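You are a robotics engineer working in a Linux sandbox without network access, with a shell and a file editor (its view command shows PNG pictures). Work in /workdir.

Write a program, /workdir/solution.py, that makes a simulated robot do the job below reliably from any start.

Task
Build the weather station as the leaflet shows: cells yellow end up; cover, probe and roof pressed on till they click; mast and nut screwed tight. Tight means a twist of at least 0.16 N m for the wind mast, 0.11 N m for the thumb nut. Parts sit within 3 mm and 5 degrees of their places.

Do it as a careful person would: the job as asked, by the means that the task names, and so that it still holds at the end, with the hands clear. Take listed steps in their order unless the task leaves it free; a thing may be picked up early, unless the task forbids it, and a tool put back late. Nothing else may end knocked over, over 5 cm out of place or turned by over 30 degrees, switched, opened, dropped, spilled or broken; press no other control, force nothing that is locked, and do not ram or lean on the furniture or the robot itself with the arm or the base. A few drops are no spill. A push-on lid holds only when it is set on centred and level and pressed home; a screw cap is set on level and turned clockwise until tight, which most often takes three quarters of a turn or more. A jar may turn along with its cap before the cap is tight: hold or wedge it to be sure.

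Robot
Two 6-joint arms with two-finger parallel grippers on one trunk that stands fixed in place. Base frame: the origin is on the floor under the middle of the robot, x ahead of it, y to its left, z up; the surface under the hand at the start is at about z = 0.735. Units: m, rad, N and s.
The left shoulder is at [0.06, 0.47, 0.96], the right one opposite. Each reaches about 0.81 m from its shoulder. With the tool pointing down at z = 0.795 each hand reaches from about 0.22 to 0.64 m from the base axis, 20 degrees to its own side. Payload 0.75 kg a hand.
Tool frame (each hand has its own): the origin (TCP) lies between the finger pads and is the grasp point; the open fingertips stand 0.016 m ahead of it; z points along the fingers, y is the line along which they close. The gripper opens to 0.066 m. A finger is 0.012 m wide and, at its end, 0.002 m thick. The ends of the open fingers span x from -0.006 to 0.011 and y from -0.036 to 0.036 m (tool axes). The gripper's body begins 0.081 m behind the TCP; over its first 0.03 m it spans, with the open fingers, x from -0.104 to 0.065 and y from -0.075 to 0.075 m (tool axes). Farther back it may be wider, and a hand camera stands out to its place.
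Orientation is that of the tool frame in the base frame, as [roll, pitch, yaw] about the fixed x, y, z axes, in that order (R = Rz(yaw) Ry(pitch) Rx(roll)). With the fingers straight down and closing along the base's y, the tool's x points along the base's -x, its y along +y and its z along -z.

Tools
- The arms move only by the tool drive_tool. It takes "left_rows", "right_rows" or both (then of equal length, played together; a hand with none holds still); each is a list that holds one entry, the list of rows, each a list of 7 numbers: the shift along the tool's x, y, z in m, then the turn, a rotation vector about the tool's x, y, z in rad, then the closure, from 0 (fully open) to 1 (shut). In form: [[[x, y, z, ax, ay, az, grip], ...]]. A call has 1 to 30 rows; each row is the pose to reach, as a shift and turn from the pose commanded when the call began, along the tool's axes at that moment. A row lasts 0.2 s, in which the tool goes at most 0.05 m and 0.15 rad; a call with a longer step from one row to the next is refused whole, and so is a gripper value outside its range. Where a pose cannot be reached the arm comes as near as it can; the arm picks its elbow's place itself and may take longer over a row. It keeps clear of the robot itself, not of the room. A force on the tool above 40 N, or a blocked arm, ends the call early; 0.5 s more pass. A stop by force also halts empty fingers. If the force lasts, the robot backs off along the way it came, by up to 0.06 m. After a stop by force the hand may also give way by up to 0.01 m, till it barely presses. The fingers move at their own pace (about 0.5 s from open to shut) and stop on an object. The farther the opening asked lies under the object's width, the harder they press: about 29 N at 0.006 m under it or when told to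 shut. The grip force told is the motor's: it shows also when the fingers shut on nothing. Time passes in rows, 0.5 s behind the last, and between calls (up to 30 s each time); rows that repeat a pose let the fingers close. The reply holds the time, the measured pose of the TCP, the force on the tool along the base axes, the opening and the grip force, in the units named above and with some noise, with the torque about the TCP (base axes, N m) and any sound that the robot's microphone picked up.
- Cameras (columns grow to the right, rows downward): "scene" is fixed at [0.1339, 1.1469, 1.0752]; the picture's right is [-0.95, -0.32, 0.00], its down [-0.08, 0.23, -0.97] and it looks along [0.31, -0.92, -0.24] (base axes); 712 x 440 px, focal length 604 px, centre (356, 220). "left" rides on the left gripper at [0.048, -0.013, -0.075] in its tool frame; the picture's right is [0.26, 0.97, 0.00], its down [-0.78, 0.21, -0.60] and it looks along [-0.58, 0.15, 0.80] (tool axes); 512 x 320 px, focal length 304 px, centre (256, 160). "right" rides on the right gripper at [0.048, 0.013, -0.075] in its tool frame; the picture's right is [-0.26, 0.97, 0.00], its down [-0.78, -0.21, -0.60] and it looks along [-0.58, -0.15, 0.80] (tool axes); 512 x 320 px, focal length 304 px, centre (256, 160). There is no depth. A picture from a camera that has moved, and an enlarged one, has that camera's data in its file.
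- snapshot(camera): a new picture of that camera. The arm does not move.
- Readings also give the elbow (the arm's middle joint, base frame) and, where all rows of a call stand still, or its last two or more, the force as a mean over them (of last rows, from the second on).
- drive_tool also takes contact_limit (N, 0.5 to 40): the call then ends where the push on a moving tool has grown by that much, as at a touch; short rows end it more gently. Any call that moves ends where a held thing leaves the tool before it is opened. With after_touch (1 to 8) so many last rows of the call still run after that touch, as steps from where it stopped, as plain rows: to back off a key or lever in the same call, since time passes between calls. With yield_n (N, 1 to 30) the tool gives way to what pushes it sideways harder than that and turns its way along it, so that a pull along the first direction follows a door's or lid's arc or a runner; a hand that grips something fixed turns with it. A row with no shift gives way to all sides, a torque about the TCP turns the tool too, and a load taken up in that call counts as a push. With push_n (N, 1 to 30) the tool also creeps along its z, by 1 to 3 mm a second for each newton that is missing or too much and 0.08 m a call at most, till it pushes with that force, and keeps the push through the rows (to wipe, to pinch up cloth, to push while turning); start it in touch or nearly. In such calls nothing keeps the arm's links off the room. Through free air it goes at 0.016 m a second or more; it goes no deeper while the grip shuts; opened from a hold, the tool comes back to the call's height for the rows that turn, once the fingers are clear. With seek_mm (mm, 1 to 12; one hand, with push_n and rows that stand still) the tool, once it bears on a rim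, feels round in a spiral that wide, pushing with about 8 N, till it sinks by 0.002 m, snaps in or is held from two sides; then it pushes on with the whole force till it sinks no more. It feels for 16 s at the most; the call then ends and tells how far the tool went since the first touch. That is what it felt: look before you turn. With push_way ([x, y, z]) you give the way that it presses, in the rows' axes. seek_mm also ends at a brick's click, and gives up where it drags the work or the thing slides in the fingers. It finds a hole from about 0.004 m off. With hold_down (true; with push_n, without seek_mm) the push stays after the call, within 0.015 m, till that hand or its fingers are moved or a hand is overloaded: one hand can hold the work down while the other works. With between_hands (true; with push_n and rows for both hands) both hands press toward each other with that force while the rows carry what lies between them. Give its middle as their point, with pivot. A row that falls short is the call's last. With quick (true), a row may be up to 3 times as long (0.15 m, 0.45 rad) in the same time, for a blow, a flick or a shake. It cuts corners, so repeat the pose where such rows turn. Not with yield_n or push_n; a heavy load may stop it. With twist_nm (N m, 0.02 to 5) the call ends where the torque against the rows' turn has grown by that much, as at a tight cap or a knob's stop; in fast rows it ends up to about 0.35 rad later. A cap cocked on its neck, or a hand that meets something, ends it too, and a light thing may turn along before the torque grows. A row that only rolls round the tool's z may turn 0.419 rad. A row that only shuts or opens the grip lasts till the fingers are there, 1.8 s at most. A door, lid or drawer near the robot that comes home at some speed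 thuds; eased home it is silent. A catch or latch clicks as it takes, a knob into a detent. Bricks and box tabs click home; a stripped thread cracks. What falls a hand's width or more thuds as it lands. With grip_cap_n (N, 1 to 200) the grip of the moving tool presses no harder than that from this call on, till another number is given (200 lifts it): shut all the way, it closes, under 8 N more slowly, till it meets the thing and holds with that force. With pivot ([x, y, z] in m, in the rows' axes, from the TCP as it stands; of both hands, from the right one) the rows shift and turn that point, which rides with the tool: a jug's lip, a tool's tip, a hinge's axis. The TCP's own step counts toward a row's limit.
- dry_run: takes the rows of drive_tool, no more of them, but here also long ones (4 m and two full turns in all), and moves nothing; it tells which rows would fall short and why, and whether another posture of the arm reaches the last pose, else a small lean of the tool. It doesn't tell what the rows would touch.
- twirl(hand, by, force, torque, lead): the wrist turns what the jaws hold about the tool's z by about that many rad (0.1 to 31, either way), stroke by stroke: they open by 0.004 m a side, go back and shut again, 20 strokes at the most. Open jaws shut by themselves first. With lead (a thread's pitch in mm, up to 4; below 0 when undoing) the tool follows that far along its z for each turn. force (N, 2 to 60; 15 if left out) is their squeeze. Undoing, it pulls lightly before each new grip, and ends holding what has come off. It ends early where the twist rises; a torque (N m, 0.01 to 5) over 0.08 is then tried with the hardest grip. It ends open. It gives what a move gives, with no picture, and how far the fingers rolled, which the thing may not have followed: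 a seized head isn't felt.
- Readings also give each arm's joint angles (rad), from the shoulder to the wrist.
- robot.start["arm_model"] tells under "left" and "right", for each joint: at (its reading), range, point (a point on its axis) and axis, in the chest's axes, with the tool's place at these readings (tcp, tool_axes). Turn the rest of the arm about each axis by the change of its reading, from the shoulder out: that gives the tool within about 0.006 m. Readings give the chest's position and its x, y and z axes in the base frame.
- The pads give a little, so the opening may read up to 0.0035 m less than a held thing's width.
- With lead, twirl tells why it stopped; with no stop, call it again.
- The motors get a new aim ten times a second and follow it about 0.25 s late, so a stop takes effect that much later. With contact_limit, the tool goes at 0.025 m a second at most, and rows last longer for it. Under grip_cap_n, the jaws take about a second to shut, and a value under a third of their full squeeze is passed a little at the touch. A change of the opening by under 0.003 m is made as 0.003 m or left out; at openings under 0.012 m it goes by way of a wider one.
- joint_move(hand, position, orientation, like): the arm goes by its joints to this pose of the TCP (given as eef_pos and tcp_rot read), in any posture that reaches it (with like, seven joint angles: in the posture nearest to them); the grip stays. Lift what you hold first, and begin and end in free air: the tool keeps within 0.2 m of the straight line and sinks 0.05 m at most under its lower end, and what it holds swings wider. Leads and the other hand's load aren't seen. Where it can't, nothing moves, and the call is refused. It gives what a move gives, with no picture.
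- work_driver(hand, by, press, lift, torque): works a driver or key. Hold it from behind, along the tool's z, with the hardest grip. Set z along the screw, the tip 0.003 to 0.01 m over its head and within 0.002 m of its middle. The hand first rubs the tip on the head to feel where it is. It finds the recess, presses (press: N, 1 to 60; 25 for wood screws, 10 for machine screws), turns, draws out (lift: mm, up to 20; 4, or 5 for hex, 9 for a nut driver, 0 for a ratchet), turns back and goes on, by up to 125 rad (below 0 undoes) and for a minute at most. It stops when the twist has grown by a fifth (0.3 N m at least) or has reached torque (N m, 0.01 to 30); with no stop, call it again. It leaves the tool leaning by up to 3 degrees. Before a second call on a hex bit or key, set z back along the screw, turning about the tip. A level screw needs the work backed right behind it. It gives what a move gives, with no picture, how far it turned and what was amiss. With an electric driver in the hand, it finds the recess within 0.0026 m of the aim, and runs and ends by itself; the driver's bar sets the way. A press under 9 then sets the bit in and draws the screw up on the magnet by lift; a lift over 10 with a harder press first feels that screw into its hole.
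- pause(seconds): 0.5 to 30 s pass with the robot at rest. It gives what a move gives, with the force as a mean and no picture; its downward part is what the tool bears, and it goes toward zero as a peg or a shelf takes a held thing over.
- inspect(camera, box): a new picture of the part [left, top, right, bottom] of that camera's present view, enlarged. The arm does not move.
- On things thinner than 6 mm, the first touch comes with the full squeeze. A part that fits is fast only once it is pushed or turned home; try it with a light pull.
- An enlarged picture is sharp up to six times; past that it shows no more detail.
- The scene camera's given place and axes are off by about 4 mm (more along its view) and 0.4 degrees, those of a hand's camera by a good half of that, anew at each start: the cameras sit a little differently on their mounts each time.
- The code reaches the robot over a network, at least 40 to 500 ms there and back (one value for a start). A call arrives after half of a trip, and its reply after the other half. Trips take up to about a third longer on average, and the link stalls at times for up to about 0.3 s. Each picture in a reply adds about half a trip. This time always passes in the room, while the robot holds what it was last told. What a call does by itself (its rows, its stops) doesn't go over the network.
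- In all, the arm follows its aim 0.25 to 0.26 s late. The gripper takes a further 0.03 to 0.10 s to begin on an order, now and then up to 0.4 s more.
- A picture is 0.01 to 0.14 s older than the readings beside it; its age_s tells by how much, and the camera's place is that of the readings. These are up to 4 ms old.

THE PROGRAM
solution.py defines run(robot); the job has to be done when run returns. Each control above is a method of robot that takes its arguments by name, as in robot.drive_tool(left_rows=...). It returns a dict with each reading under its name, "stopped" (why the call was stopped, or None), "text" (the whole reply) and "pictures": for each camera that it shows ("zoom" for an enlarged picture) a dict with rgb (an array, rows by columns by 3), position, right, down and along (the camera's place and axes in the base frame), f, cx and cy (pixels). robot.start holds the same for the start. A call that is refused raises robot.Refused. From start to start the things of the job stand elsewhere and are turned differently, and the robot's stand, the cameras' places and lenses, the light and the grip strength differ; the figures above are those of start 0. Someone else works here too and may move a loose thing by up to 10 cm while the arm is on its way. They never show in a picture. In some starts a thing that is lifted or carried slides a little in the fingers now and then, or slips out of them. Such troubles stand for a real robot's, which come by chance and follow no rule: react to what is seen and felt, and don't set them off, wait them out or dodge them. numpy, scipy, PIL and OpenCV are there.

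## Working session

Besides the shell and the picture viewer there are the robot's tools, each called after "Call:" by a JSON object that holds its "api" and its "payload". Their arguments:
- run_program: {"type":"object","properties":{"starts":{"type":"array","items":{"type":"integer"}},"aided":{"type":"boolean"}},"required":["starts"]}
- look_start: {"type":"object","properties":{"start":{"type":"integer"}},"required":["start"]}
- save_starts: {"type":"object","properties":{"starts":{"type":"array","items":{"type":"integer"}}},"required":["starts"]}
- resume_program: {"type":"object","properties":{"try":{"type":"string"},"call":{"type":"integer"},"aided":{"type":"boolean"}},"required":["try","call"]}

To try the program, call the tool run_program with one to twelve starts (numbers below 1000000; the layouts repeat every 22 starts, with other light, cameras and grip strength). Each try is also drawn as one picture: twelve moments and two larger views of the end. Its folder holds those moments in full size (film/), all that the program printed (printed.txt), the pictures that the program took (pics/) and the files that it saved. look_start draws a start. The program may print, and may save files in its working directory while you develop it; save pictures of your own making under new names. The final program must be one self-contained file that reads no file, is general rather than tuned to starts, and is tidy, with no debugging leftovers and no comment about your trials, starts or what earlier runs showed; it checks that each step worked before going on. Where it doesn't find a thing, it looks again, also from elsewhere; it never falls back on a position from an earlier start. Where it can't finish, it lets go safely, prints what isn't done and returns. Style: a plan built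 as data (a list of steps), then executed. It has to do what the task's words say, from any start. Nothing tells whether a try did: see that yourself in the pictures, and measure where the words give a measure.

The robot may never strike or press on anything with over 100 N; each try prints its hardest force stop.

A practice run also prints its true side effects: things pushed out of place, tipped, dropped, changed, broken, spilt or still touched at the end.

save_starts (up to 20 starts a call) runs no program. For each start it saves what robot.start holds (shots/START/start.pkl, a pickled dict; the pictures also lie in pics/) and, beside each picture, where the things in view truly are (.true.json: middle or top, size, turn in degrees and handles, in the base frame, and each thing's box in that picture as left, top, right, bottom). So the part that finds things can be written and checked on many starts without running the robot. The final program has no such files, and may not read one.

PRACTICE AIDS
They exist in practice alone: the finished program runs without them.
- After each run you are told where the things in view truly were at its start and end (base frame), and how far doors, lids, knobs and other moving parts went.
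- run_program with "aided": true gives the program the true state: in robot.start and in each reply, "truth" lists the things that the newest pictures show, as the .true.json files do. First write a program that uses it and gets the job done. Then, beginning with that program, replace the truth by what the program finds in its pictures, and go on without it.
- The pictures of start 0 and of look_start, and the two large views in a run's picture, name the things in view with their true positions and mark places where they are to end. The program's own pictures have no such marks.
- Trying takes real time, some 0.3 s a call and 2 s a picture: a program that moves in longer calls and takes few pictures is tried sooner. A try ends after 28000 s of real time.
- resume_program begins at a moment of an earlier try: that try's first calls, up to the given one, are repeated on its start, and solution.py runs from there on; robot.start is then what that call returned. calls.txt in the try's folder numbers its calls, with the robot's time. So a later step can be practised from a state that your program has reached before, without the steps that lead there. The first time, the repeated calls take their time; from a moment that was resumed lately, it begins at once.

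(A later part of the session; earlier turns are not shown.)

```bash
cd /workdir && cat src/e_search.py
```

```text
# ------------------------------------------------------------ finding things

VOXEL = 3 * MM
TABLE_HEIGHT, TABLE_AREA = 0.735, np.array([[0.20, -0.57], [0.80, 0.72]])
# The ways a part may rest: (tip about x, tip about y, yaw steps, degrees that they span).
UPRIGHT, UPSIDE_DOWN = (0, 0, 1, 360), (180, 0, 1, 360)
RESTS = {
    "cell": [UPRIGHT, (0, 90, 16, 360), UPSIDE_DOWN],
    "cover": [(90, 0, 12, 180), (0, 90, 12, 180), (0, 0, 12, 180)],
    "probe": [UPRIGHT, (0, 90, 16, 180)],
    "louvre": [UPRIGHT, UPSIDE_DOWN],
    "roof": [UPRIGHT, (160, 0, 6, 360)],
    "tube": [UPRIGHT, (0, 90, 12, 180)],
    "funnel": [UPRIGHT, (0, 59, 12, 360), UPSIDE_DOWN],
    "mast": [UPRIGHT] + [(0, tip, 40, 360) for tip in (106, 95, 84, 72, 60, 48, 36)],
    "rotor": [(0, 0, 12, 120), (180, 0, 12, 120)],
    "ring": [UPRIGHT, (0, 40, 6, 360), (0, 90, 4, 180)],
    "vane": [(0, 0, 48, 360), (80, 0, 48, 360), (-80, 0, 48, 360)],
    "nut": [UPRIGHT, (0, 90, 8, 360), UPSIDE_DOWN],
}
UNEVEN = ("mast", "vane")       # parts that lie at a slant on level ground


def telling_colours(kind):
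    """The colours by which a part is sought; small bits of steel are no help."""
    return sorted({p.colour for p in SHAPES[kind].solids if p.colour != "steel" or p.radius > 30 * MM})


def resting(kind, rotation, place):
    """The pose in which a part, turned so, has its middle over `place` and its lowest point at its height."""
    shape = SHAPES[kind]
    middle = rotation @ shape.middle
    return pose(np.asarray(place) - [middle[0], middle[1], (shape.points @ rotation[2]).min()], rotation)


def gather_votes(views, colours, area, heights):
    """For each colour, how much of it the views show at each voxel: arrays by z, y and x."""
    size = tuple(int(n) for n in (area[1] - area[0]) / VOXEL)
    total = np.zeros((len(heights), size[1], size[0], len(colours) + 1), np.float32)
    for view in views:
        rgb = cv2.GaussianBlur(view.rgb, (0, 0), 0.7) * view.gain
        layers = np.dstack([likeness(rgb, c) * view.free for c in colours] + [view.free]).astype(np.float32)
        lens = np.array([[view.f, 0, view.centre[0] - 0.5], [0, view.f, view.centre[1] - 0.5], [0, 0, 1]])
        for k, z in enumerate(heights):
            M = lens @ inv(view.T)[:3] @ [[VOXEL, 0, area[0, 0]], [0, VOXEL, area[0, 1]], [0, 0, z], [0, 0, 1]]
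            depth = (M[2, 0] * np.arange(size[0]) + M[2, 1] * np.arange(size[1])[:, None] + M[2, 2])[..., None]
            weight = np.where(depth > 0.05, 0.09 / (0.03 + depth ** 2), 0).astype(np.float32)
            total[k] += weight * cv2.warpPerspective(layers, M, size, flags=cv2.INTER_LINEAR | cv2.WARP_INVERSE_MAP)
    return {c: total[..., k] / (total[..., -1] + 0.2) for k, c in enumerate(colours)}


@functools.cache
def stencils(kind):
    """For each way of resting: its rotation, and weighted voxels in and around the part."""
    shape, found, chance = SHAPES[kind], [], np.random.default_rng(0)
    low, high = shape.points.min(0) - 9 * MM, shape.points.max(0) + 9 * MM
    cloud = chance.uniform(low, high, (30000, 3))
    gap, groups = shape.distance(cloud), []
    colours = telling_colours(kind)
    for colour in colours:
        own = np.min([p.distance(cloud) for p in shape.solids if p.colour == colour], 0)
        groups += [(colour, cloud[own < 0.2 * MM][:120 // len(colours)], 1 / len(colours)),
                   (colour, cloud[(gap > 4 * MM) & (own < 9 * MM)][:200 // len(colours)], -1 / len(colours))]
    for about_x, about_y, steps, span in RESTS[kind]:
        for yaw in np.arange(steps) * span / steps:
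            R = rot_z(yaw * DEG) @ rot_y(about_y * DEG) @ rot_x(about_x * DEG)
            entries = []
            for colour, points, weight in groups:
                cells = np.round(apply(resting(kind, R, (0, 0, -VOXEL / 2)), points) / VOXEL).astype(int)
                cells = cells[(cells[:, 2] >= 0) & (cells[:, 2] < 25)]
                entries += [(colour, cell, weight / len(cells)) for cell in cells]
            found.append((R, entries))
    return found


def likely_poses(kind, votes, area, mat, count):
    """The poses on the mat or the table at which the votes look most like this part."""
    pad, found = 36, []
    colours = telling_colours(kind)
    padded = {c: np.pad(votes[c], ((0, 0), (pad, pad), (pad, pad))) for c in colours}
    rows, columns = next(iter(votes.values())).shape[1:]
    places = np.dstack(np.meshgrid(np.arange(columns), np.arange(rows))) * VOXEL + area[0]
    off_mat = mat.shape.distance(apply(inv(mat.T), np.dstack([places, np.full((rows, columns), mat.middle[2])])))
    for lift, allowed in ((0, off_mat > -4 * MM), (3, off_mat < 15 * MM)):
        seeds = np.any([votes[c][lift:lift + 16].max(0) > 0.4 for c in colours], 0)
        v, u = np.nonzero(allowed & ndimage.maximum_filter(seeds, 1 + 2 * int(SHAPES[kind].radius / 3 / VOXEL)))
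        index = np.ravel_multi_index((lift, v + pad, u + pad), next(iter(padded.values())).shape)
        for R, entries in stencils(kind) if len(index) else ():
            score = np.zeros(len(index), np.float32)
            for colour, (x, y, z), weight in entries:
                score += weight * padded[colour].ravel()[index + (z * (rows + 2 * pad) + y) * (columns + 2 * pad) + x]
            for _ in range(count):
                best = np.argmax(score)
                ground = mat.T[2, 3] - MAT_THICKNESS + lift * VOXEL
                found.append((float(score[best]), resting(kind, R, np.r_[places[v[best], u[best]], ground])))
                score[np.hypot(v - v[best], u - u[best]) < 7] = -1
    spots = []
    for score, T in sorted(found, key=lambda item: -item[0]):
        thing = Thing(kind, T)
        spot = next((s for s in spots if norm((s[0].middle - thing.middle)[:2]) < 22 * MM), None)
        if score > 0.12 and spot is None and len(spots) < count:
            spots.append([thing])
        elif score > 0.12 and spot and len(spot) < 4 and all(norm(t.T[2] - T[2]) > 0.002 or
                                                             t.T[:3, 0] @ T[:3, 0] + t.T[:3, 2] @ T[:3, 2] < 0.3 for t in spot):
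            spot.append(thing)
    return [thing for spot in spots for thing in spot]


def home_poses(kind, mat):
    return [Thing(kind, mat.T @ pose(np.array(HOMES[kind][1]) * MM))] if kind in ("probe", "mast") else []


def heights_over_ground(points, mat):
    local = apply(inv(mat.T), points)
    on_mat = (np.abs(local[..., :2]) < mat.shape.points[:, :2].max(0)).all(-1)
    return local[..., 2] + np.where(on_mat, 0, MAT_THICKNESS)


def at_home(thing, mat):
    """Whether a part stands in its holder."""
    return thing.kind in HOMES and lean(thing.T) < 15 * DEG \
        and norm(apply(inv(mat.T), thing.T[:3, 3]) - np.array(HOMES[thing.kind][1]) * MM) < 8 * MM


def on_edge(thing, mat):
    """Whether a part lies across the mat's edge."""
    return np.ptp(heights_over_ground(apply(thing.T, thing.shape.points) * [1, 1, 0], mat)) > 0.8 * MAT_THICKNESS


def resting_belief(thing, mat, shift):
    """A prior for a part that rests where it was last thought to be, give or take `shift`."""
    tip = 0.2 if on_edge(thing, mat) or 0.15 < abs(thing.T[2, 2]) < 0.99 or thing.kind in UNEVEN else 0.03
    return belief(thing, (shift, shift, 3 * MM), (tip, tip, 0.2))


def grounded_belief(thing, mat):
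    """A prior for a part that has been fitted roughly; one that seems to rest squarely is first set so."""
    up = thing.T[2, :3]
    square = np.eye(3)[np.argmax(np.abs(up))] * np.sign(up[np.argmax(np.abs(up))])
    if thing.kind != "cover" and abs(square[2]) < 0.5:
        square = unit(up * [1, 1, 0])
    if on_edge(thing, mat) or thing.kind in UNEVEN or at_home(thing, mat) or square @ up < math.cos(13 * DEG):
        return resting_belief(thing, mat, 2 * MM)
    thing.T = turned(thing.T, swing(thing.T[:3, :3] @ square, UP), thing.middle)
    thing.T[2, 3] -= heights_over_ground(apply(thing.T, thing.shape.points), mat).min()
    return belief(thing, (2 * MM, 2 * MM, 0.8 * MM), (0.003, 0.003, 0.1))


def best_views(thing, views, count):
    """The views that show most of a thing."""
    points = apply(thing.T, thing.shape.skin[::max(1, len(thing.shape.skin) // 60)])
    worth = [view.shows(view.project(points)).mean() ** 2 * view.f / view.depth(thing.middle)
             if view.depth(thing.middle) > 0.05 else 0 for view in views]
    return [views[i] for i in np.argsort(worth)[::-1][:count] if worth[i] > 0.15 * max(worth)]


def colouring(thing, views, scene, unseen=0.0):
    """How well the pixels that a thing would cover have its colours, from 0 to 1."""
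    shares = {}
    for view in views:
        eye, around = view.eye, in_line(view.eye, thing, scene)
        corners = view.project(apply(thing.T, thing.shape.points))
        pixels = np.dstack(np.meshgrid(*np.linspace(corners.min(0), corners.max(0), 22).T)).reshape(-1, 2)
        pixels = pixels[view.shows(pixels)]
        if len(pixels) == 0:
            continue
        pieces, rays = [(p, thing.T) for p in thing.shape.solids] + around, view.rays(pixels)
        entries = np.array([p.entry((eye - T[:3, 3]) @ T[:3, :3], rays @ T[:3, :3]) for p, T in pieces])
        front, rgb = np.where(np.isfinite(entries.min(0)), entries.argmin(0), -1), view.colours(pixels[None])[0]
        for k, piece in enumerate(thing.shape.solids):
            if piece.colour != "steel":
                shares.setdefault(piece.colour, []).extend(likeness(rgb[front == k], piece.colour))
    means = [np.mean(share) for share in shares.values() if len(share) > 8]
    return float(np.prod(means)) ** (1 / len(means)) if means else unseen


def openness(cover, views):
    """Above zero if the cover's foot looks open or its head looks shut; None if neither end shows."""
    grid = np.array(list(itertools.product(np.linspace(-17, 17, 9), np.linspace(-8, 8, 5)))) * MM
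    signs = []
    for view, (sign, z) in itertools.product(views, ((1, 0.0), (-1, cover.shape.height))):
        points = apply(cover.T, np.c_[grid, np.full(len(grid), z)])
        facing, pixels = -sign * unit(view.T[:3, 3] - points.mean(0)) @ cover.T[:3, 2], view.project(points)
        if facing > 0.25 and view.shows(pixels).all():
            rgb = view.colours(pixels[None])[0]
            if np.median(rgb[:, 2] - rgb[:, 0]) > 5:
                signs.append(sign * math.log(78 / np.percentile(rgb[:, 2], 30)))
    return float(np.mean(signs)) if signs else None


def turn_over(thing):
    """Swaps a part's two ends."""
    thing.T = turned(thing.T, math.pi * thing.T[:3, 1], thing.middle)


def overlap(a, b):
    """How deep two things reach into each other."""
    if norm(a.middle - b.middle) > a.shape.radius + b.shape.radius:
        return 0.0
    return max(-x.shape.distance(apply(inv(x.T) @ y.T, np.vstack([y.shape.skin, y.shape.middle]))).min()
               for x, y in ((a, b), (b, a)))


def clear_votes(votes, corner, thing):
    """Takes away the votes on, over and under a known thing."""
    taken = np.zeros(next(iter(votes.values())).shape[1:], np.uint8)
    for piece in thing.shape.solids:
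        cells = np.round((apply(thing.T, piece.points)[:, :2] - corner) / VOXEL).astype(np.int32)
        cv2.fillConvexPoly(taken, cv2.convexHull(cells), 1)
    for volume in votes.values():
        volume[:, ndimage.maximum_filter(taken, 11 if thing.kind == "leaflet" else 3) > 0] = 0


def rate(thing, views, mat, scene):
    """Fits a guess at a resting part to the views; returns how believable it is, from 0 to 1."""
    views = best_views(thing, views, 7)
    if len(views) < 2 or colouring(thing, views, scene) < 0.2:
        return 0.0
    rough = thing.kind in ("cover", "funnel", "mast") and not at_home(thing, mat)
    reaches = (12, 10, 8) * rough + (6, 4, 2.5, 1.5, 1)
    support, _ = fit({thing: resting_belief(thing, mat, 8 * MM)}, views, scene, reaches)[thing]
    gap = 0 if at_home(thing, mat) else heights_over_ground(apply(thing.T, thing.shape.skin), mat).min()
    usual = 0.8 if thing.T[2, 2] < -0.5 else 1.0
    return usual * support * colouring(thing, views, scene) / (1 + (gap / (7 * MM)) ** 2)


def search(wanted, views, mat, scene, area=TABLE_AREA):
    """Looks for loose parts, given as {kind: number}, that are not among the things of the scene."""
    colours = sorted({colour for kind in wanted for colour in telling_colours(kind)})
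    heights = mat.T[2, 3] - MAT_THICKNESS + VOXEL * (0.5 + np.arange(28))
    votes = gather_votes(views, colours, area, heights)
    found = []
    for homes_only, least in ((True, 0.3), (False, 0.55), (False, 0.38), (True, 0.18), (False, 0.18)):
        known = scene + found
        solid = [thing for thing in known if thing.kind not in HOLDERS]
        for thing in solid:
            clear_votes(votes, area[0], thing)
        missing = {kind: number - sum(t.kind == kind for t in found) for kind, number in wanted.items()}
        guesses = [thing for kind, number in missing.items() if number
                   for thing in (home_poses(kind, mat) if homes_only else likely_poses(kind, votes, area, mat, number + 2))]
        for rating, _, thing in sorted(((rate(t, views, mat, known), k, t) for k, t in enumerate(guesses)), reverse=True):
            if rating > least and missing[thing.kind] and all(overlap(thing, other) < 4 * MM for other in solid):
                missing[thing.kind] -= 1
                thing.rating = rating
                found.append(thing)
                solid.append(thing)
    return found


def balance(views):
    """The gains that give the mat, which fills most of the work area, its usual colour."""
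    area = np.array(list(itertools.product(np.linspace(0.44, 0.68, 25), np.linspace(-0.35, 0.45, 80), [TABLE_HEIGHT])))
    pixels = [view.project(area)[view.shows(view.project(area))] for view in views]
    rgb = np.vstack([view.colours(p[None])[0] / view.gain for view, p in zip(views, pixels) if len(p)])
    usual = np.median(rgb, 0)
    for _ in range(4):
        usual = np.median(rgb[np.linalg.norm(rgb - usual, axis=1) < 0.25 * norm(usual)], 0)
    return (np.array([134, 95, 62]) / usual).astype(np.float32)


def find_mat(views):
    votes = gather_votes(views, ["mat"], TABLE_AREA, [TABLE_HEIGHT + MAT_THICKNESS])["mat"][0]
    labels, count = ndimage.label(ndimage.binary_opening(votes > 0.5, iterations=3))
    if count == 0:
        raise Trouble("the mat is nowhere to be seen")
    cells = np.argwhere(labels == 1 + np.argmax(np.bincount(labels.ravel())[1:]))[:, ::-1]
    corners = cv2.boxPoints(cv2.minAreaRect(cells.astype(np.float32))) * VOXEL + TABLE_AREA[0]
    along = max(corners[1] - corners[0], corners[2] - corners[1], key=norm)
    middle = np.r_[corners.mean(0), TABLE_HEIGHT + MAT_THICKNESS]
    mat = Thing("mat", pose(middle, rot_z(heading(along * -np.sign(along[1])))))
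    fit({mat: belief(mat, 10 * MM, 0.02)}, views, (), (14, 9, 5, 3, 2))
    return mat


def find_base(views, mat, built):
    """Finds the station's base by the grey rim of its top; the parts `built` on it are given in its frame."""
    size, found = SHAPES["base"].solids[0].points.max(0), []
    votes = gather_votes(views, ["grey"], TABLE_AREA, [mat.T[2, 3] + size[2]])["grey"][0]
    grid = np.dstack(np.mgrid[-58:59, -58:59][::-1]) * VOXEL
    for yaw in np.arange(0, 180, 3) * DEG:
        outside = (np.abs(grid @ rot_z(yaw)[:2, :2]) - size[:2]).max(-1)
        stencil = np.where(np.abs(outside) < 12 * MM, -np.sign(outside), 0).astype(np.float32)
        _, score, _, place = cv2.minMaxLoc(cv2.filter2D(votes, -1, stencil, borderType=cv2.BORDER_CONSTANT))
        found.append((score, yaw, place))
    _, yaw, place = max(found)
    rated = []
    for turn in (yaw, yaw + math.pi):
        base = Thing("base", pose(np.r_[np.array(place) * VOXEL + TABLE_AREA[0], mat.T[2, 3]], rot_z(turn)))
        prior = belief(base, (10 * MM, 10 * MM, MM), (FIXED, FIXED, 0.05))
        riders = [thing.at(base.T @ thing.T) for thing in built]
        support = fit({base: prior}, best_views(base, views, 16), riders, (8, 5, 3, 2, 1), riders=riders)
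        rated.append((support[base][0], turn, base))
    note("base", [round(r[0], 2) for r in rated])
    support, _, base = max(rated)
    if support < 0.45:
        raise Trouble("the station's base is nowhere to be seen")
    return base
```

```bash
cd /workdir && sed -n 1,420p src/k_build.py
```

```text
# ------------------------------------------------------------------ building

HOVER, STRAY, TIPPED, PERCHED = 12 * MM, 3.5 * MM, 8 * DEG, 20 * DEG
TOP_PUSH, SEATED, CENTRED, SQUARE, ROUNDS = 32.0, 2.3 * MM, 3 * MM, 4.5 * DEG, 9
PROBE_FOOT, PROBE_REACH, PLUMB = np.array([TEMP, 0, 32.5]) * MM, 60 * MM, 1.5 * MM
AWKWARD, SWING_COST, SWINGS = 4.0, 1.5, (-16, -12, -8, 8, 12, 16)


def note(*_):
    pass


def keep(*_):
    pass


def sample(thing, count=40):
    return apply(thing.T, thing.shape.skin[::max(1, len(thing.shape.skin) // count)])


def credit(thing, support, views, scene):
    """How well the pictures bear out a fitted part, from 0 to 1."""
    share, count = support
    return share * min(count / 12, 1) * colouring(thing, views, scene, unseen=1.0)


def slips(T, hand):
    """A held part's pose, and those to which it may have slid or tipped between the pads."""
    across = hand[:3, 1]
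    return [T] + [shifted(T, slip * MM * way) for slip in (-7, 7) for way in (UP, np.cross(UP, across))] \
        + [turned(T, tip * DEG * across, apply(hand, PAD)) for tip in (-7, 7, -16, 16, -28, 28)]


def best_fit(thing, guesses, spread, views, scene):
    """Fits a part from one guess after another, the likeliest first, and keeps the best; returns its credit."""
    trials = []
    for number, T in enumerate(guesses):
        thing.T = T
        support = fit({thing: belief(thing, *spread)}, views, scene, (7, 5, 3, 2, 1.2, 0.8), 0.8 * MM)[thing]
        trials.append((credit(thing, support, views, scene) * (0.93 if number else 1), number, thing.T))
    worth, _, thing.T = max(trials)
    note("  trials", np.array([t[0] for t in trials]))
    return worth


class Builder(Bench):
    """Takes the parts, puts them in their places and checks them there."""

    def __init__(self, robot):
        super().__init__(robot)
        self.mishaps = Trouble, robot.Refused
        self.placed, self.fast = None, False    # this step's part once it is on, and whether it has clicked or is tight
        self.passes = 0                         # how often it has been twisted or drawn upright
        self.upset, self.stale = False, True    # whether the hands have to be freed, and the parts to be found anew
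        self.swings, self.swings_left = [], 3   # the sockets by which the base is swung aside, and its poses before

    def host(self, step):
        return next(thing for thing in [self.base] + self.built if thing.kind == step.host)

    def seat(self, step, height=0.0, turn=0.0):
        """A level pose over the step's place, along the axis of its host."""
        return pose(apply(self.host(step).T, np.array(step.place) * MM + height * UP), self.base.T[:3, :3] @ rot_z(turn))

    def offset(self, step, thing):
        """Where a part's foot is, seen from its seat."""
        return apply(inv(self.seat(step)), thing.T[:3, 3])

    def squared(self, step, thing, height):
        """The pose nearest to a part's own in which it stands straight, so far over its seat."""
        axes = self.seat(step)[:3, :3]
        turn = heading(axes.T @ rot(swing(thing.T[:3, 2], axes[:, 2])) @ thing.T[:3, 0])
        return self.seat(step, height, math.pi * round(turn / math.pi) if thing.kind == "cover" else turn)

    # Measuring

    def close_views(self, ball, points, elevation, side=None):
        """Two pictures by the nearer hand's camera, and all that may show in them."""
        arm = min(self.arms, key=lambda arm: norm(ball[0] - arm.shoulder))
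        self.park(arm.other)
        if arm.drift > MOST_DRIFT:
            self.park(arm)
        return self.views_of(arm, ball, points, elevation, side), self.scene(arm)

    def examine(self, thing):
        """Fits a loose part to new close pictures."""
        side = thing.T[:3, 2] if thing.kind in ("cover", "tube") and lean(thing.T) > 0.5 else None
        views, scene = self.close_views((thing.middle, thing.shape.radius + 12 * MM), sample(thing), 38 * DEG, side)
        before = thing.T.copy()
        fit({thing: resting_belief(thing, self.mat, 4 * MM)}, views, scene, (6, 4, 2.5, 1.5), MM)
        support = fit({thing: grounded_belief(thing, self.mat)}, views, scene, (2.5, 1.5, 0.8, 0.5), 0.7 * MM)[thing]
        note("examine", thing.kind, support, credit(thing, support, views, scene), d6(before, thing.T), mm(thing.middle), lean(thing.T) / DEG)
        keep("look_" + thing.kind, views, [thing], scene)
        if credit(thing, support, views, scene) < 0.25:
            raise Trouble(f"the {thing.kind} is not where it was")
        if thing.kind == "cover":
            note("openness", openness(thing, views))
            if (openness(thing, views) or 0) < 0:
                turn_over(thing)

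    def track(self, step, views, scene):
        """Follows the base, which may slide, and lays the pictures true on the step's host."""
        host, prior = self.host(step), belief(self.base, (1.5 * MM, 1.5 * MM, FIXED), (FIXED, FIXED, 0.006))
        before, v0 = self.base.T.copy(), [v.T for v in views]
        share, _ = fit({self.base: prior}, views, scene, (3, 2, 1.2), 2.5 * MM, self.riders(self.base), 10 * MM)[self.base]
        hs = fit({host: belief(host)}, views, scene, (3, 2, 1.2), 2 * MM, self.riders(host), 7 * MM)
        note("  track", share, hs[host], "base", d6(before, self.base.T), "slips", *[mm((inv(a) @ v.T)[:2, 3]) for a, v in zip(v0, views)])
        if share < 0.35:
            keep("lost", views, [self.base, host], scene)
            raise Trouble("the station is not where it was")

    def riders(self, host):
        return [thing for thing in self.built if thing is not self.placed and host.kind in ("base", HOSTS[thing.kind])]

    def measure_load(self, step, arm):
        """Looks at the held part over its seat with both cameras, and notes how it sits in the hand."""
        thing, host, watcher = arm.load, self.host(step), arm.other
        entry, top = self.seat(step, step.travel * MM)[:3, 3], apply(thing.T, [0, 0, min(thing.shape.height, 0.08)])
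        radius = max(norm(top - entry) / 2 + 16 * MM, min(thing.shape.radius, 0.05) + 8 * MM)
        points = np.vstack([sample(thing, 30), entry + circle(12 * MM, 0, 12)])
        views = self.views_of(watcher, ((entry + top) / 2 - UP * 8 * MM, radius), points, 20 * DEG) + [arm.look()]
        scene, before = self.scene(watcher), thing.T
        self.track(step, views, scene)
        best_fit(thing, slips(before, arm.hand), (3 * MM, (0.05, 0.15, 0.05), arm.hand[:3, :3]), views, scene)
        beliefs = {host: belief(host), thing: belief(thing, MM, 0.02)}
        support = fit(beliefs, views, scene, (2, 1.2, 0.8, 0.5), MM, self.riders(host))
        note("measure", support[thing], credit(thing, support[thing], views, scene), support[host], "in hand", d6(inv(arm.hand) @ before, inv(arm.hand) @ thing.T), "open", thing.kind == "cover" and openness(thing, views))
        keep("hover_" + thing.kind, views, [thing, host], scene)
        if credit(thing, support[thing], views, scene) < 0.2:
            thing.T = before
            raise Trouble(f"the {thing.kind} does not show in the fingers as it should")
        arm.hold(thing)

    def check(self, step):
        """Looks at the part that has been put on; returns how high it stands over its seat, or None if it is askew."""
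        thing, host, span = self.placed, self.host(step), step.travel * MM + self.placed.shape.height
        ball = self.seat(step, span / 2)[:3, 3], max(span / 2, thing.shape.radius) + 14 * MM
        expected = np.clip(self.offset(step, thing)[2], 0, step.travel * MM)
        thing.T = self.squared(step, thing, expected)
        views, scene = self.close_views(ball, sample(thing), 24 * DEG)
        self.track(step, views, scene)
        guesses = [pose((0, 0, height)) for height in np.r_[expected, np.arange(0, step.travel + 6, 6) * MM]]
        guesses += [pose(rotation=rot_z(turn * DEG)) for turn in SPINS.get(thing.kind, ())]
        guesses += [pose((0, 0, (step.travel - 2) * MM), rot(tip)) for tip in circle(PERCHED, 0, 8)]
        home, spread = self.squared(step, thing, 0.0), ((1.5 * MM, 1.5 * MM, 3 * MM), (0.05, 0.05, 0.2))
        worth = best_fit(thing, home @ guesses, spread, views, scene)
        beliefs = {host: belief(host), thing: belief(thing, *spread)}
        fit(beliefs, views, scene, (2.5, 1.5, 0.8, 0.5), 1.5 * MM, self.riders(host))
        offset, tilt = self.offset(step, thing), lean(inv(home) @ thing.T)
        note("check", thing.kind, worth, mm(offset), tilt / DEG)
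        keep("done_" + thing.kind, views, [thing, host], scene)
        if worth < 0.22:
            self.built.remove(thing)
            self.placed = None
            raise Trouble(f"the {thing.kind} is not in its place")
        if max(tilt / SQUARE, norm(offset[:2]) / CENTRED) > (2 if self.fast or step.twists else 1):
            return None
        if not (step.clicks and self.fast):     # what has clicked keeps its slant
            thing.T = self.squared(step, thing, offset[2] if offset[2] > SEATED else 0.0)
        return offset[2]

    # Carrying

    def reach(self, thing, hold):
        """Brings the open fingers round a part, or the shut ones over it; returns the hand's pose there."""
        arm = hold.arm
        self.park(arm.other)
        arm.open_to(hold.style.opening)
        self.go(arm, arm.joints(thing.T @ hold.grip @ pose(hold.away)))
        if hold.style.span:
            views, scene, before = [arm.look()], self.scene(arm), thing.T.copy()
            support = fit({thing: belief(thing, 0.8 * MM, 0.005)}, views, scene, (3.5, 2, 1.2, 0.8), 0.3 * MM)[thing]
            note("pre", support, credit(thing, support, views, scene), d6(before, thing.T))
            keep("pre_" + thing.kind, views, [thing], scene)
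            if thing is not self.placed and credit(thing, support, views, scene) < 0.2:
                raise Trouble(f"the {thing.kind} is not where it was")
        arm.engaged = hold
        if not arm.settle(thing.T @ hold.grip, PAD, np.array([1.3, 1.3, 1.2]) * MM):
            raise Trouble(f"the fingers cannot get at the {thing.kind}")
        return thing.T @ hold.grip

    def shut_on(self, thing, arm):
        arm.open_to(0)
        if not arm.grips:
            note("width", mm(arm.width))
            raise Trouble(f"the fingers did not get the {thing.kind}")

    def pick(self, thing, hold, rise):
        arm = hold.arm
        hand = self.reach(thing, hold)
        self.shut_on(thing, arm)
        note("shut", mm(arm.width), hold.style.span, d6(arm.hand, hand))
        if thing is self.placed:
            self.loose.append(self.built.pop())
            self.placed = None
        across, middle = arm.hand[:3, 1], apply(thing.T, [0, 0, apply(hold.grip, PAD)[2]])
        thing.T = shifted(thing.T, across * (across @ (arm.hand[:3, 3] - middle)))
        arm.hold(thing)
        arm.slide(shifted(arm.hand, UP * rise))

    def carry(self, arm, sites):
        """Takes the held part over the site that suits its hand best; returns the hand's pose at that site."""
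        turns = [pose(rotation=rot_z(turn * DEG)) for turn in range(0, 360, 180 if arm.load.kind == "cover" else 5)]
        holds = [(site.best(arm, arm.engaged.style, site.thing.T @ turns @ inv(arm.grip)), site) for site in sites]
        hold, site = min(holds, key=lambda pair: pair[0].cost, default=(Hold(math.inf), None))
        if hold.arm is None:
            raise Trouble(f"the {arm.load.kind} cannot be set down as it is held")
        hand, arm.engaged = site.thing.T @ hold.grip, hold
        self.go(arm, arm.joints(shifted(hand, UP * site.rise)))
        return hand

    def set_down(self, arm, sites):
        hand = self.carry(arm, sites)
        hand = shifted(hand, -UP * heights_over_ground(apply(hand @ arm.grip, arm.load.shape.points), self.mat).min())
        if arm.settle(shifted(hand, 5 * MM * UP), PAD, 3 * MM):
            for _, push in itertools.islice(arm.descent(PAD, apply(hand, PAD)[2]), 12):
                if push > 2 or arm.hand[2, 3] < hand[2, 3] - 2 * MM:
                    break
        note("down", d6(arm.hand, hand))
        arm.let_go()

    def fetch(self, step):
        """Takes the step's part, if need be anew by way of a stage; returns the arm that holds it, and its goal."""
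        candidates = [self.placed] if self.placed else [thing for thing in self.loose if thing.kind == step.part]
        if not candidates:
            raise Trouble(f"the {step.part} is nowhere to be seen")
        thing = min(candidates, key=lambda thing: max(self.pick_cost(thing), AWKWARD) + norm(self.offset(step, thing)))
        top = step.travel * MM + HOVER
        for _ in range(4):
            if not self.placed:
                self.examine(thing)
            rooms, rise = self.rooms(thing), max(top - self.offset(step, thing)[2], HOVER) if self.placed else LIFT
            goal = Site(thing.at(self.seat(step)), rooms, top, self.seat(step, 0, -step.first_turn), spins=True)
            hold, site = first_leg(Site(thing, rooms, rise), goal, lambda: self.stages(thing, rooms))
            note("hold", hold.arm.name, hold.style.tilt / DEG, hold.style, hold.cost, "direct" if site is goal else site.thing.T[:3, 3])
            self.pick(thing, hold, rise)
            if site is goal:
                return hold.arm, goal
            self.set_down(hold.arm, [site])
        raise Trouble(f"no hand gets a useful hold on the {step.part}")

    # Making room

    def foreseen(self, kind):
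        """The bench as it will be when the last part of a kind has its turn."""
        steps = PLAN[:max(number for number, step in enumerate(PLAN) if step.part == kind)]
        bench = self.imagined(base=self.base.at(self.swings[0][1] if self.swings else self.base.T), built=[],
                              loose=[t for t in self.loose if all(t.kind != step.part for step in steps)])
        for step in steps:
            bench.built.append(Thing(step.part, bench.seat(step)))
        return bench

    def in_the_way(self, base):
        return [t for t in self.loose if base.shape.distance(apply(inv(base.T) @ t.T, t.shape.skin)).min() < 10 * MM]

    def best_swing(self, thing):
        """The base's pose in which a part is easiest to take: the cost, the socket that swings it there, and the base."""
        ways = [(self.pick_cost(thing), None, self.base)]
        for socket, angle in itertools.product(SOCKETS, SWINGS if self.swings_left else ()):
            far_end = apply(self.base.T, [-1.35 * SOCKETS[socket], 0, 0])
            base = self.base.at(turned(self.base.T, angle * DEG * UP, far_end))
            if base.T[0, 3] < self.base.T[0, 3]:
                fuss = SWING_COST + abs(angle) * DEG + len(self.in_the_way(base))
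                ways.append((self.imagined(base=base).pick_cost(thing) + fuss, socket, base))
        return min(ways, key=lambda way: way[0])

    def swing_base(self, socket, T):
        """Takes the base by a socket and draws it round to a pose."""
        base = self.base
        hold = best_hold(Site(base, self.rooms(base), end=T, spot=socket))
        note("swing", socket, hold.arm.name, hold.style.tilt / DEG, hold.cost, d6(base.T, T))
        self.reach(base, hold)
        self.shut_on(base, hold.arm)
        hold.arm.drag(T @ inv(base.T) @ hold.arm.hand, 4 * MM)
        self.move_station(T)
        hold.arm.let_go()

    def put_aside(self, thing, *planned):
        """Carries a loose part to free ground in front."""
        rooms = self.rooms(thing)
        start = Site(thing, rooms)
        ways = [cheapest_way(start, stage, []) for stage in self.stages(thing, rooms, *planned)]
        for hold, stage in min(ways, key=lambda way: way[0], default=(math.inf, []))[1]:
            note("aside", thing.kind, hold.arm.name, hold.style, hold.cost, stage.thing.T[:3, 3])
            self.pick(thing, hold, LIFT)
            self.set_down(hold.arm, [stage])

    def make_room(self):
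        """Brings to the front what the growing station would shut in; tells whether that has moved the base.

        If the base itself is in the hand's way, it is swung aside, and back again once the parts are out.
        """
        for thing in self.loose:
            later = self.foreseen(thing.kind).pick_cost(thing)
            if later > AWKWARD and self.best_swing(thing)[0] < later - 1:
                self.examine(thing)
                cost, socket, base = self.best_swing(thing)
                note("shut in", thing.kind, later, cost, socket)
                if socket:
                    for other in self.in_the_way(base):
                        self.examine(other)
                        self.put_aside(other, base)
                    before, self.swings_left = self.base.T, self.swings_left - 1
                    self.swing_base(socket, base.T)
                    self.swings.append((socket, before))
                    return True
                self.put_aside(thing)
        swung = bool(self.swings)
        if swung:
            self.swing_base(*self.swings.pop())
        return swung

    # Fitting together

    def lower(self, step, arm, patience):
        """Lowers the held part toward its seat; tells whether it got far enough to be let go.

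        Until it is inside its guide, it is pushed with no more than `patience`.
        """
        arm.clicked, inside = False, False
        for reply, push in itertools.islice(arm.descent(arm.grip[:3, 3], self.seat(step)[2, 3]), 60):
            height = self.offset(step, arm.load)[2]
            inside = height < (step.travel - 2.5) * MM or arm.clicked
            home = arm.clicked if step.clicks else inside and push > 2 if step.twists else push and height < 1.8 * MM
            if home or reply["stopped"] or push > (step.force if inside else patience) or height < -3 * MM:
                break
        note("lowered", inside, arm.clicked, mm(self.offset(step, arm.load)))
        if not inside:
            keep("blocked_" + step.part, [arm.other.look(arm.load.T[:3, 3], 0.03)], [arm.load, self.host(step)], self.scene(arm.other))
        arm.ease()
        if not arm.grips:
            raise Trouble(f"the {step.part} has left the fingers")
        return inside if step.twists or step.pressable else height < 2 * SEATED

    def lift_off(self, step, arm):
        arm.slide(shifted(arm.hand, UP * max(step.travel * MM + HOVER - self.offset(step, arm.load)[2], 3 * MM)))

    def put_on(self, step):
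        """Lines the part up over its seat and lowers it, anew if it meets a rim; a screw gets its first turn."""
        arm, goal = self.fetch(step)
        self.carry(arm, [goal])
        for patience in step.force * np.array([0.5, 0.5, 0.75, 1]):
            self.measure_load(step, arm)
            if lean(arm.load.T) > TIPPED:
                self.carry(arm, [goal])
                self.measure_load(step, arm)
            hand = self.squared(step, arm.load, (step.travel + 3) * MM) @ inv(arm.grip)
            aligned = arm.settle(hand, arm.grip[:3, 3], np.array([0.7, 0.7, 2]) * MM)
            note("aligned", aligned, mm(self.offset(step, arm.load)))
            if aligned and self.lower(step, arm, patience):
                break
            self.lift_off(step, arm)
        else:
            raise Trouble(f"the {step.part} does not go in")
        if step.first_turn:
            arm.orbit(shifted(arm.hand, -2 * MM * UP), self.seat(step)[:3, 3], -step.first_turn)
            arm.ease()
        self.leave_on(arm)
        self.fast = step.clicks and arm.clicked

    def leave_on(self, arm):
        self.placed, self.fast, self.passes = arm.load, False, 0
        self.loose.remove(arm.load)
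        self.built.append(arm.load)
        arm.let_go()

    def press(self, step):
        """Presses the part home with shut fingers on its top; tells whether it clicked."""
        thing = self.placed
        hold = best_hold(Site(thing, self.rooms(thing), spot=f"{thing.kind} top"))
        note("press", hold.arm.name, hold.style.tilt / DEG, hold.cost)
        arm, touch = hold.arm, apply(self.reach(thing, hold), PAD)[2] - TOP_GAP * MM
        floor, arm.clicked = touch - self.offset(step, thing)[2] - 6 * MM, False
        for reply, push in itertools.islice(arm.descent(PAD, touch), 60):
            if arm.clicked or reply["stopped"] or push > TOP_PUSH or apply(arm.hand, PAD)[2] < floor:
                break
        arm.ease()
        arm.let_go()
        return arm.clicked

    def true_up(self):
        """Draws the probe upright by the topmost part, as a click may leave it leaning; tells whether it was upright."""
        thing, foot = self.placed, apply(self.base.T, PROBE_FOOT)
        views, scene = self.close_views((foot + 25 * MM * UP, 65 * MM), sample(thing), 24 * DEG)
        fit({self.base: belief(self.base)}, views, scene, (3, 2, 1.2), 2.5 * MM, roam=7 * MM)
        beliefs = {self.base: belief(self.base), thing: belief(thing, (2 * MM, 2 * MM, MM), 0.04)}
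        support = fit(beliefs, views, scene, (4, 2.5, 1.5, 0.8, 0.5), MM)
        astray = (apply(thing.T, [0, 0, foot[2] + PROBE_REACH - thing.T[2, 3]]) - foot) * [1, 1, 0]
        note("plumb", thing.kind, support[thing], support[self.base], mm(astray), thing.T[:2, 2] / DEG)
        keep("plumb_" + thing.kind, views, [thing, self.base], scene)
        if norm(astray) < PLUMB * (1 + self.passes / 4):
            return True
        hold, self.passes = best_hold(Site(thing, self.rooms(thing))), self.passes + 1
        arm, hand = hold.arm, self.reach(thing, hold)
        self.shut_on(thing, arm)
        across = arm.hand[:3, 1]
        note("  squeezed", d6(hand, arm.hand))
        arm.drag(shifted(arm.hand, across * (across @ (hand - arm.hand)[:3, 3]) - astray), 0.7 * MM)
        thing.T = turned(thing.T, np.cross(astray, UP) / PROBE_REACH, foot)
        arm.let_go()
        return False

    def sight(self, arm):
        """Finds the screw between the open fingers anew, as the arm's readings have it in this posture."""
        thing, views, scene = self.placed, [arm.look()], self.scene(arm)
        before = thing.T
        prior = belief(thing, (2.5 * MM, 2.5 * MM, 0.6 * MM), 0.001)
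        support = fit({thing: prior}, views, scene, (6, 4, 2.5, 1.5, 0.8), 0.3 * MM)[thing]
        note("  sight", support, credit(thing, support, views, scene), mm(thing.T[:3, 3] - before[:3, 3]))
        thing.T = shifted(before, thing.T[:3, 3] - before[:3, 3])
        if credit(thing, support, views, scene) < 0.2:
            keep("sight_" + thing.kind, views, [thing], scene)
            raise Trouble(f"the {thing.kind} does not show between the fingers")

    def wind(self, step, spot, twist, turns):
        """Turns the screw clockwise in strokes; tells whether it came to resist with this twist within so many turns.

        Strokes with open fingers teach the arm its slack at both ends, and the twist of its own friction.
        """
```

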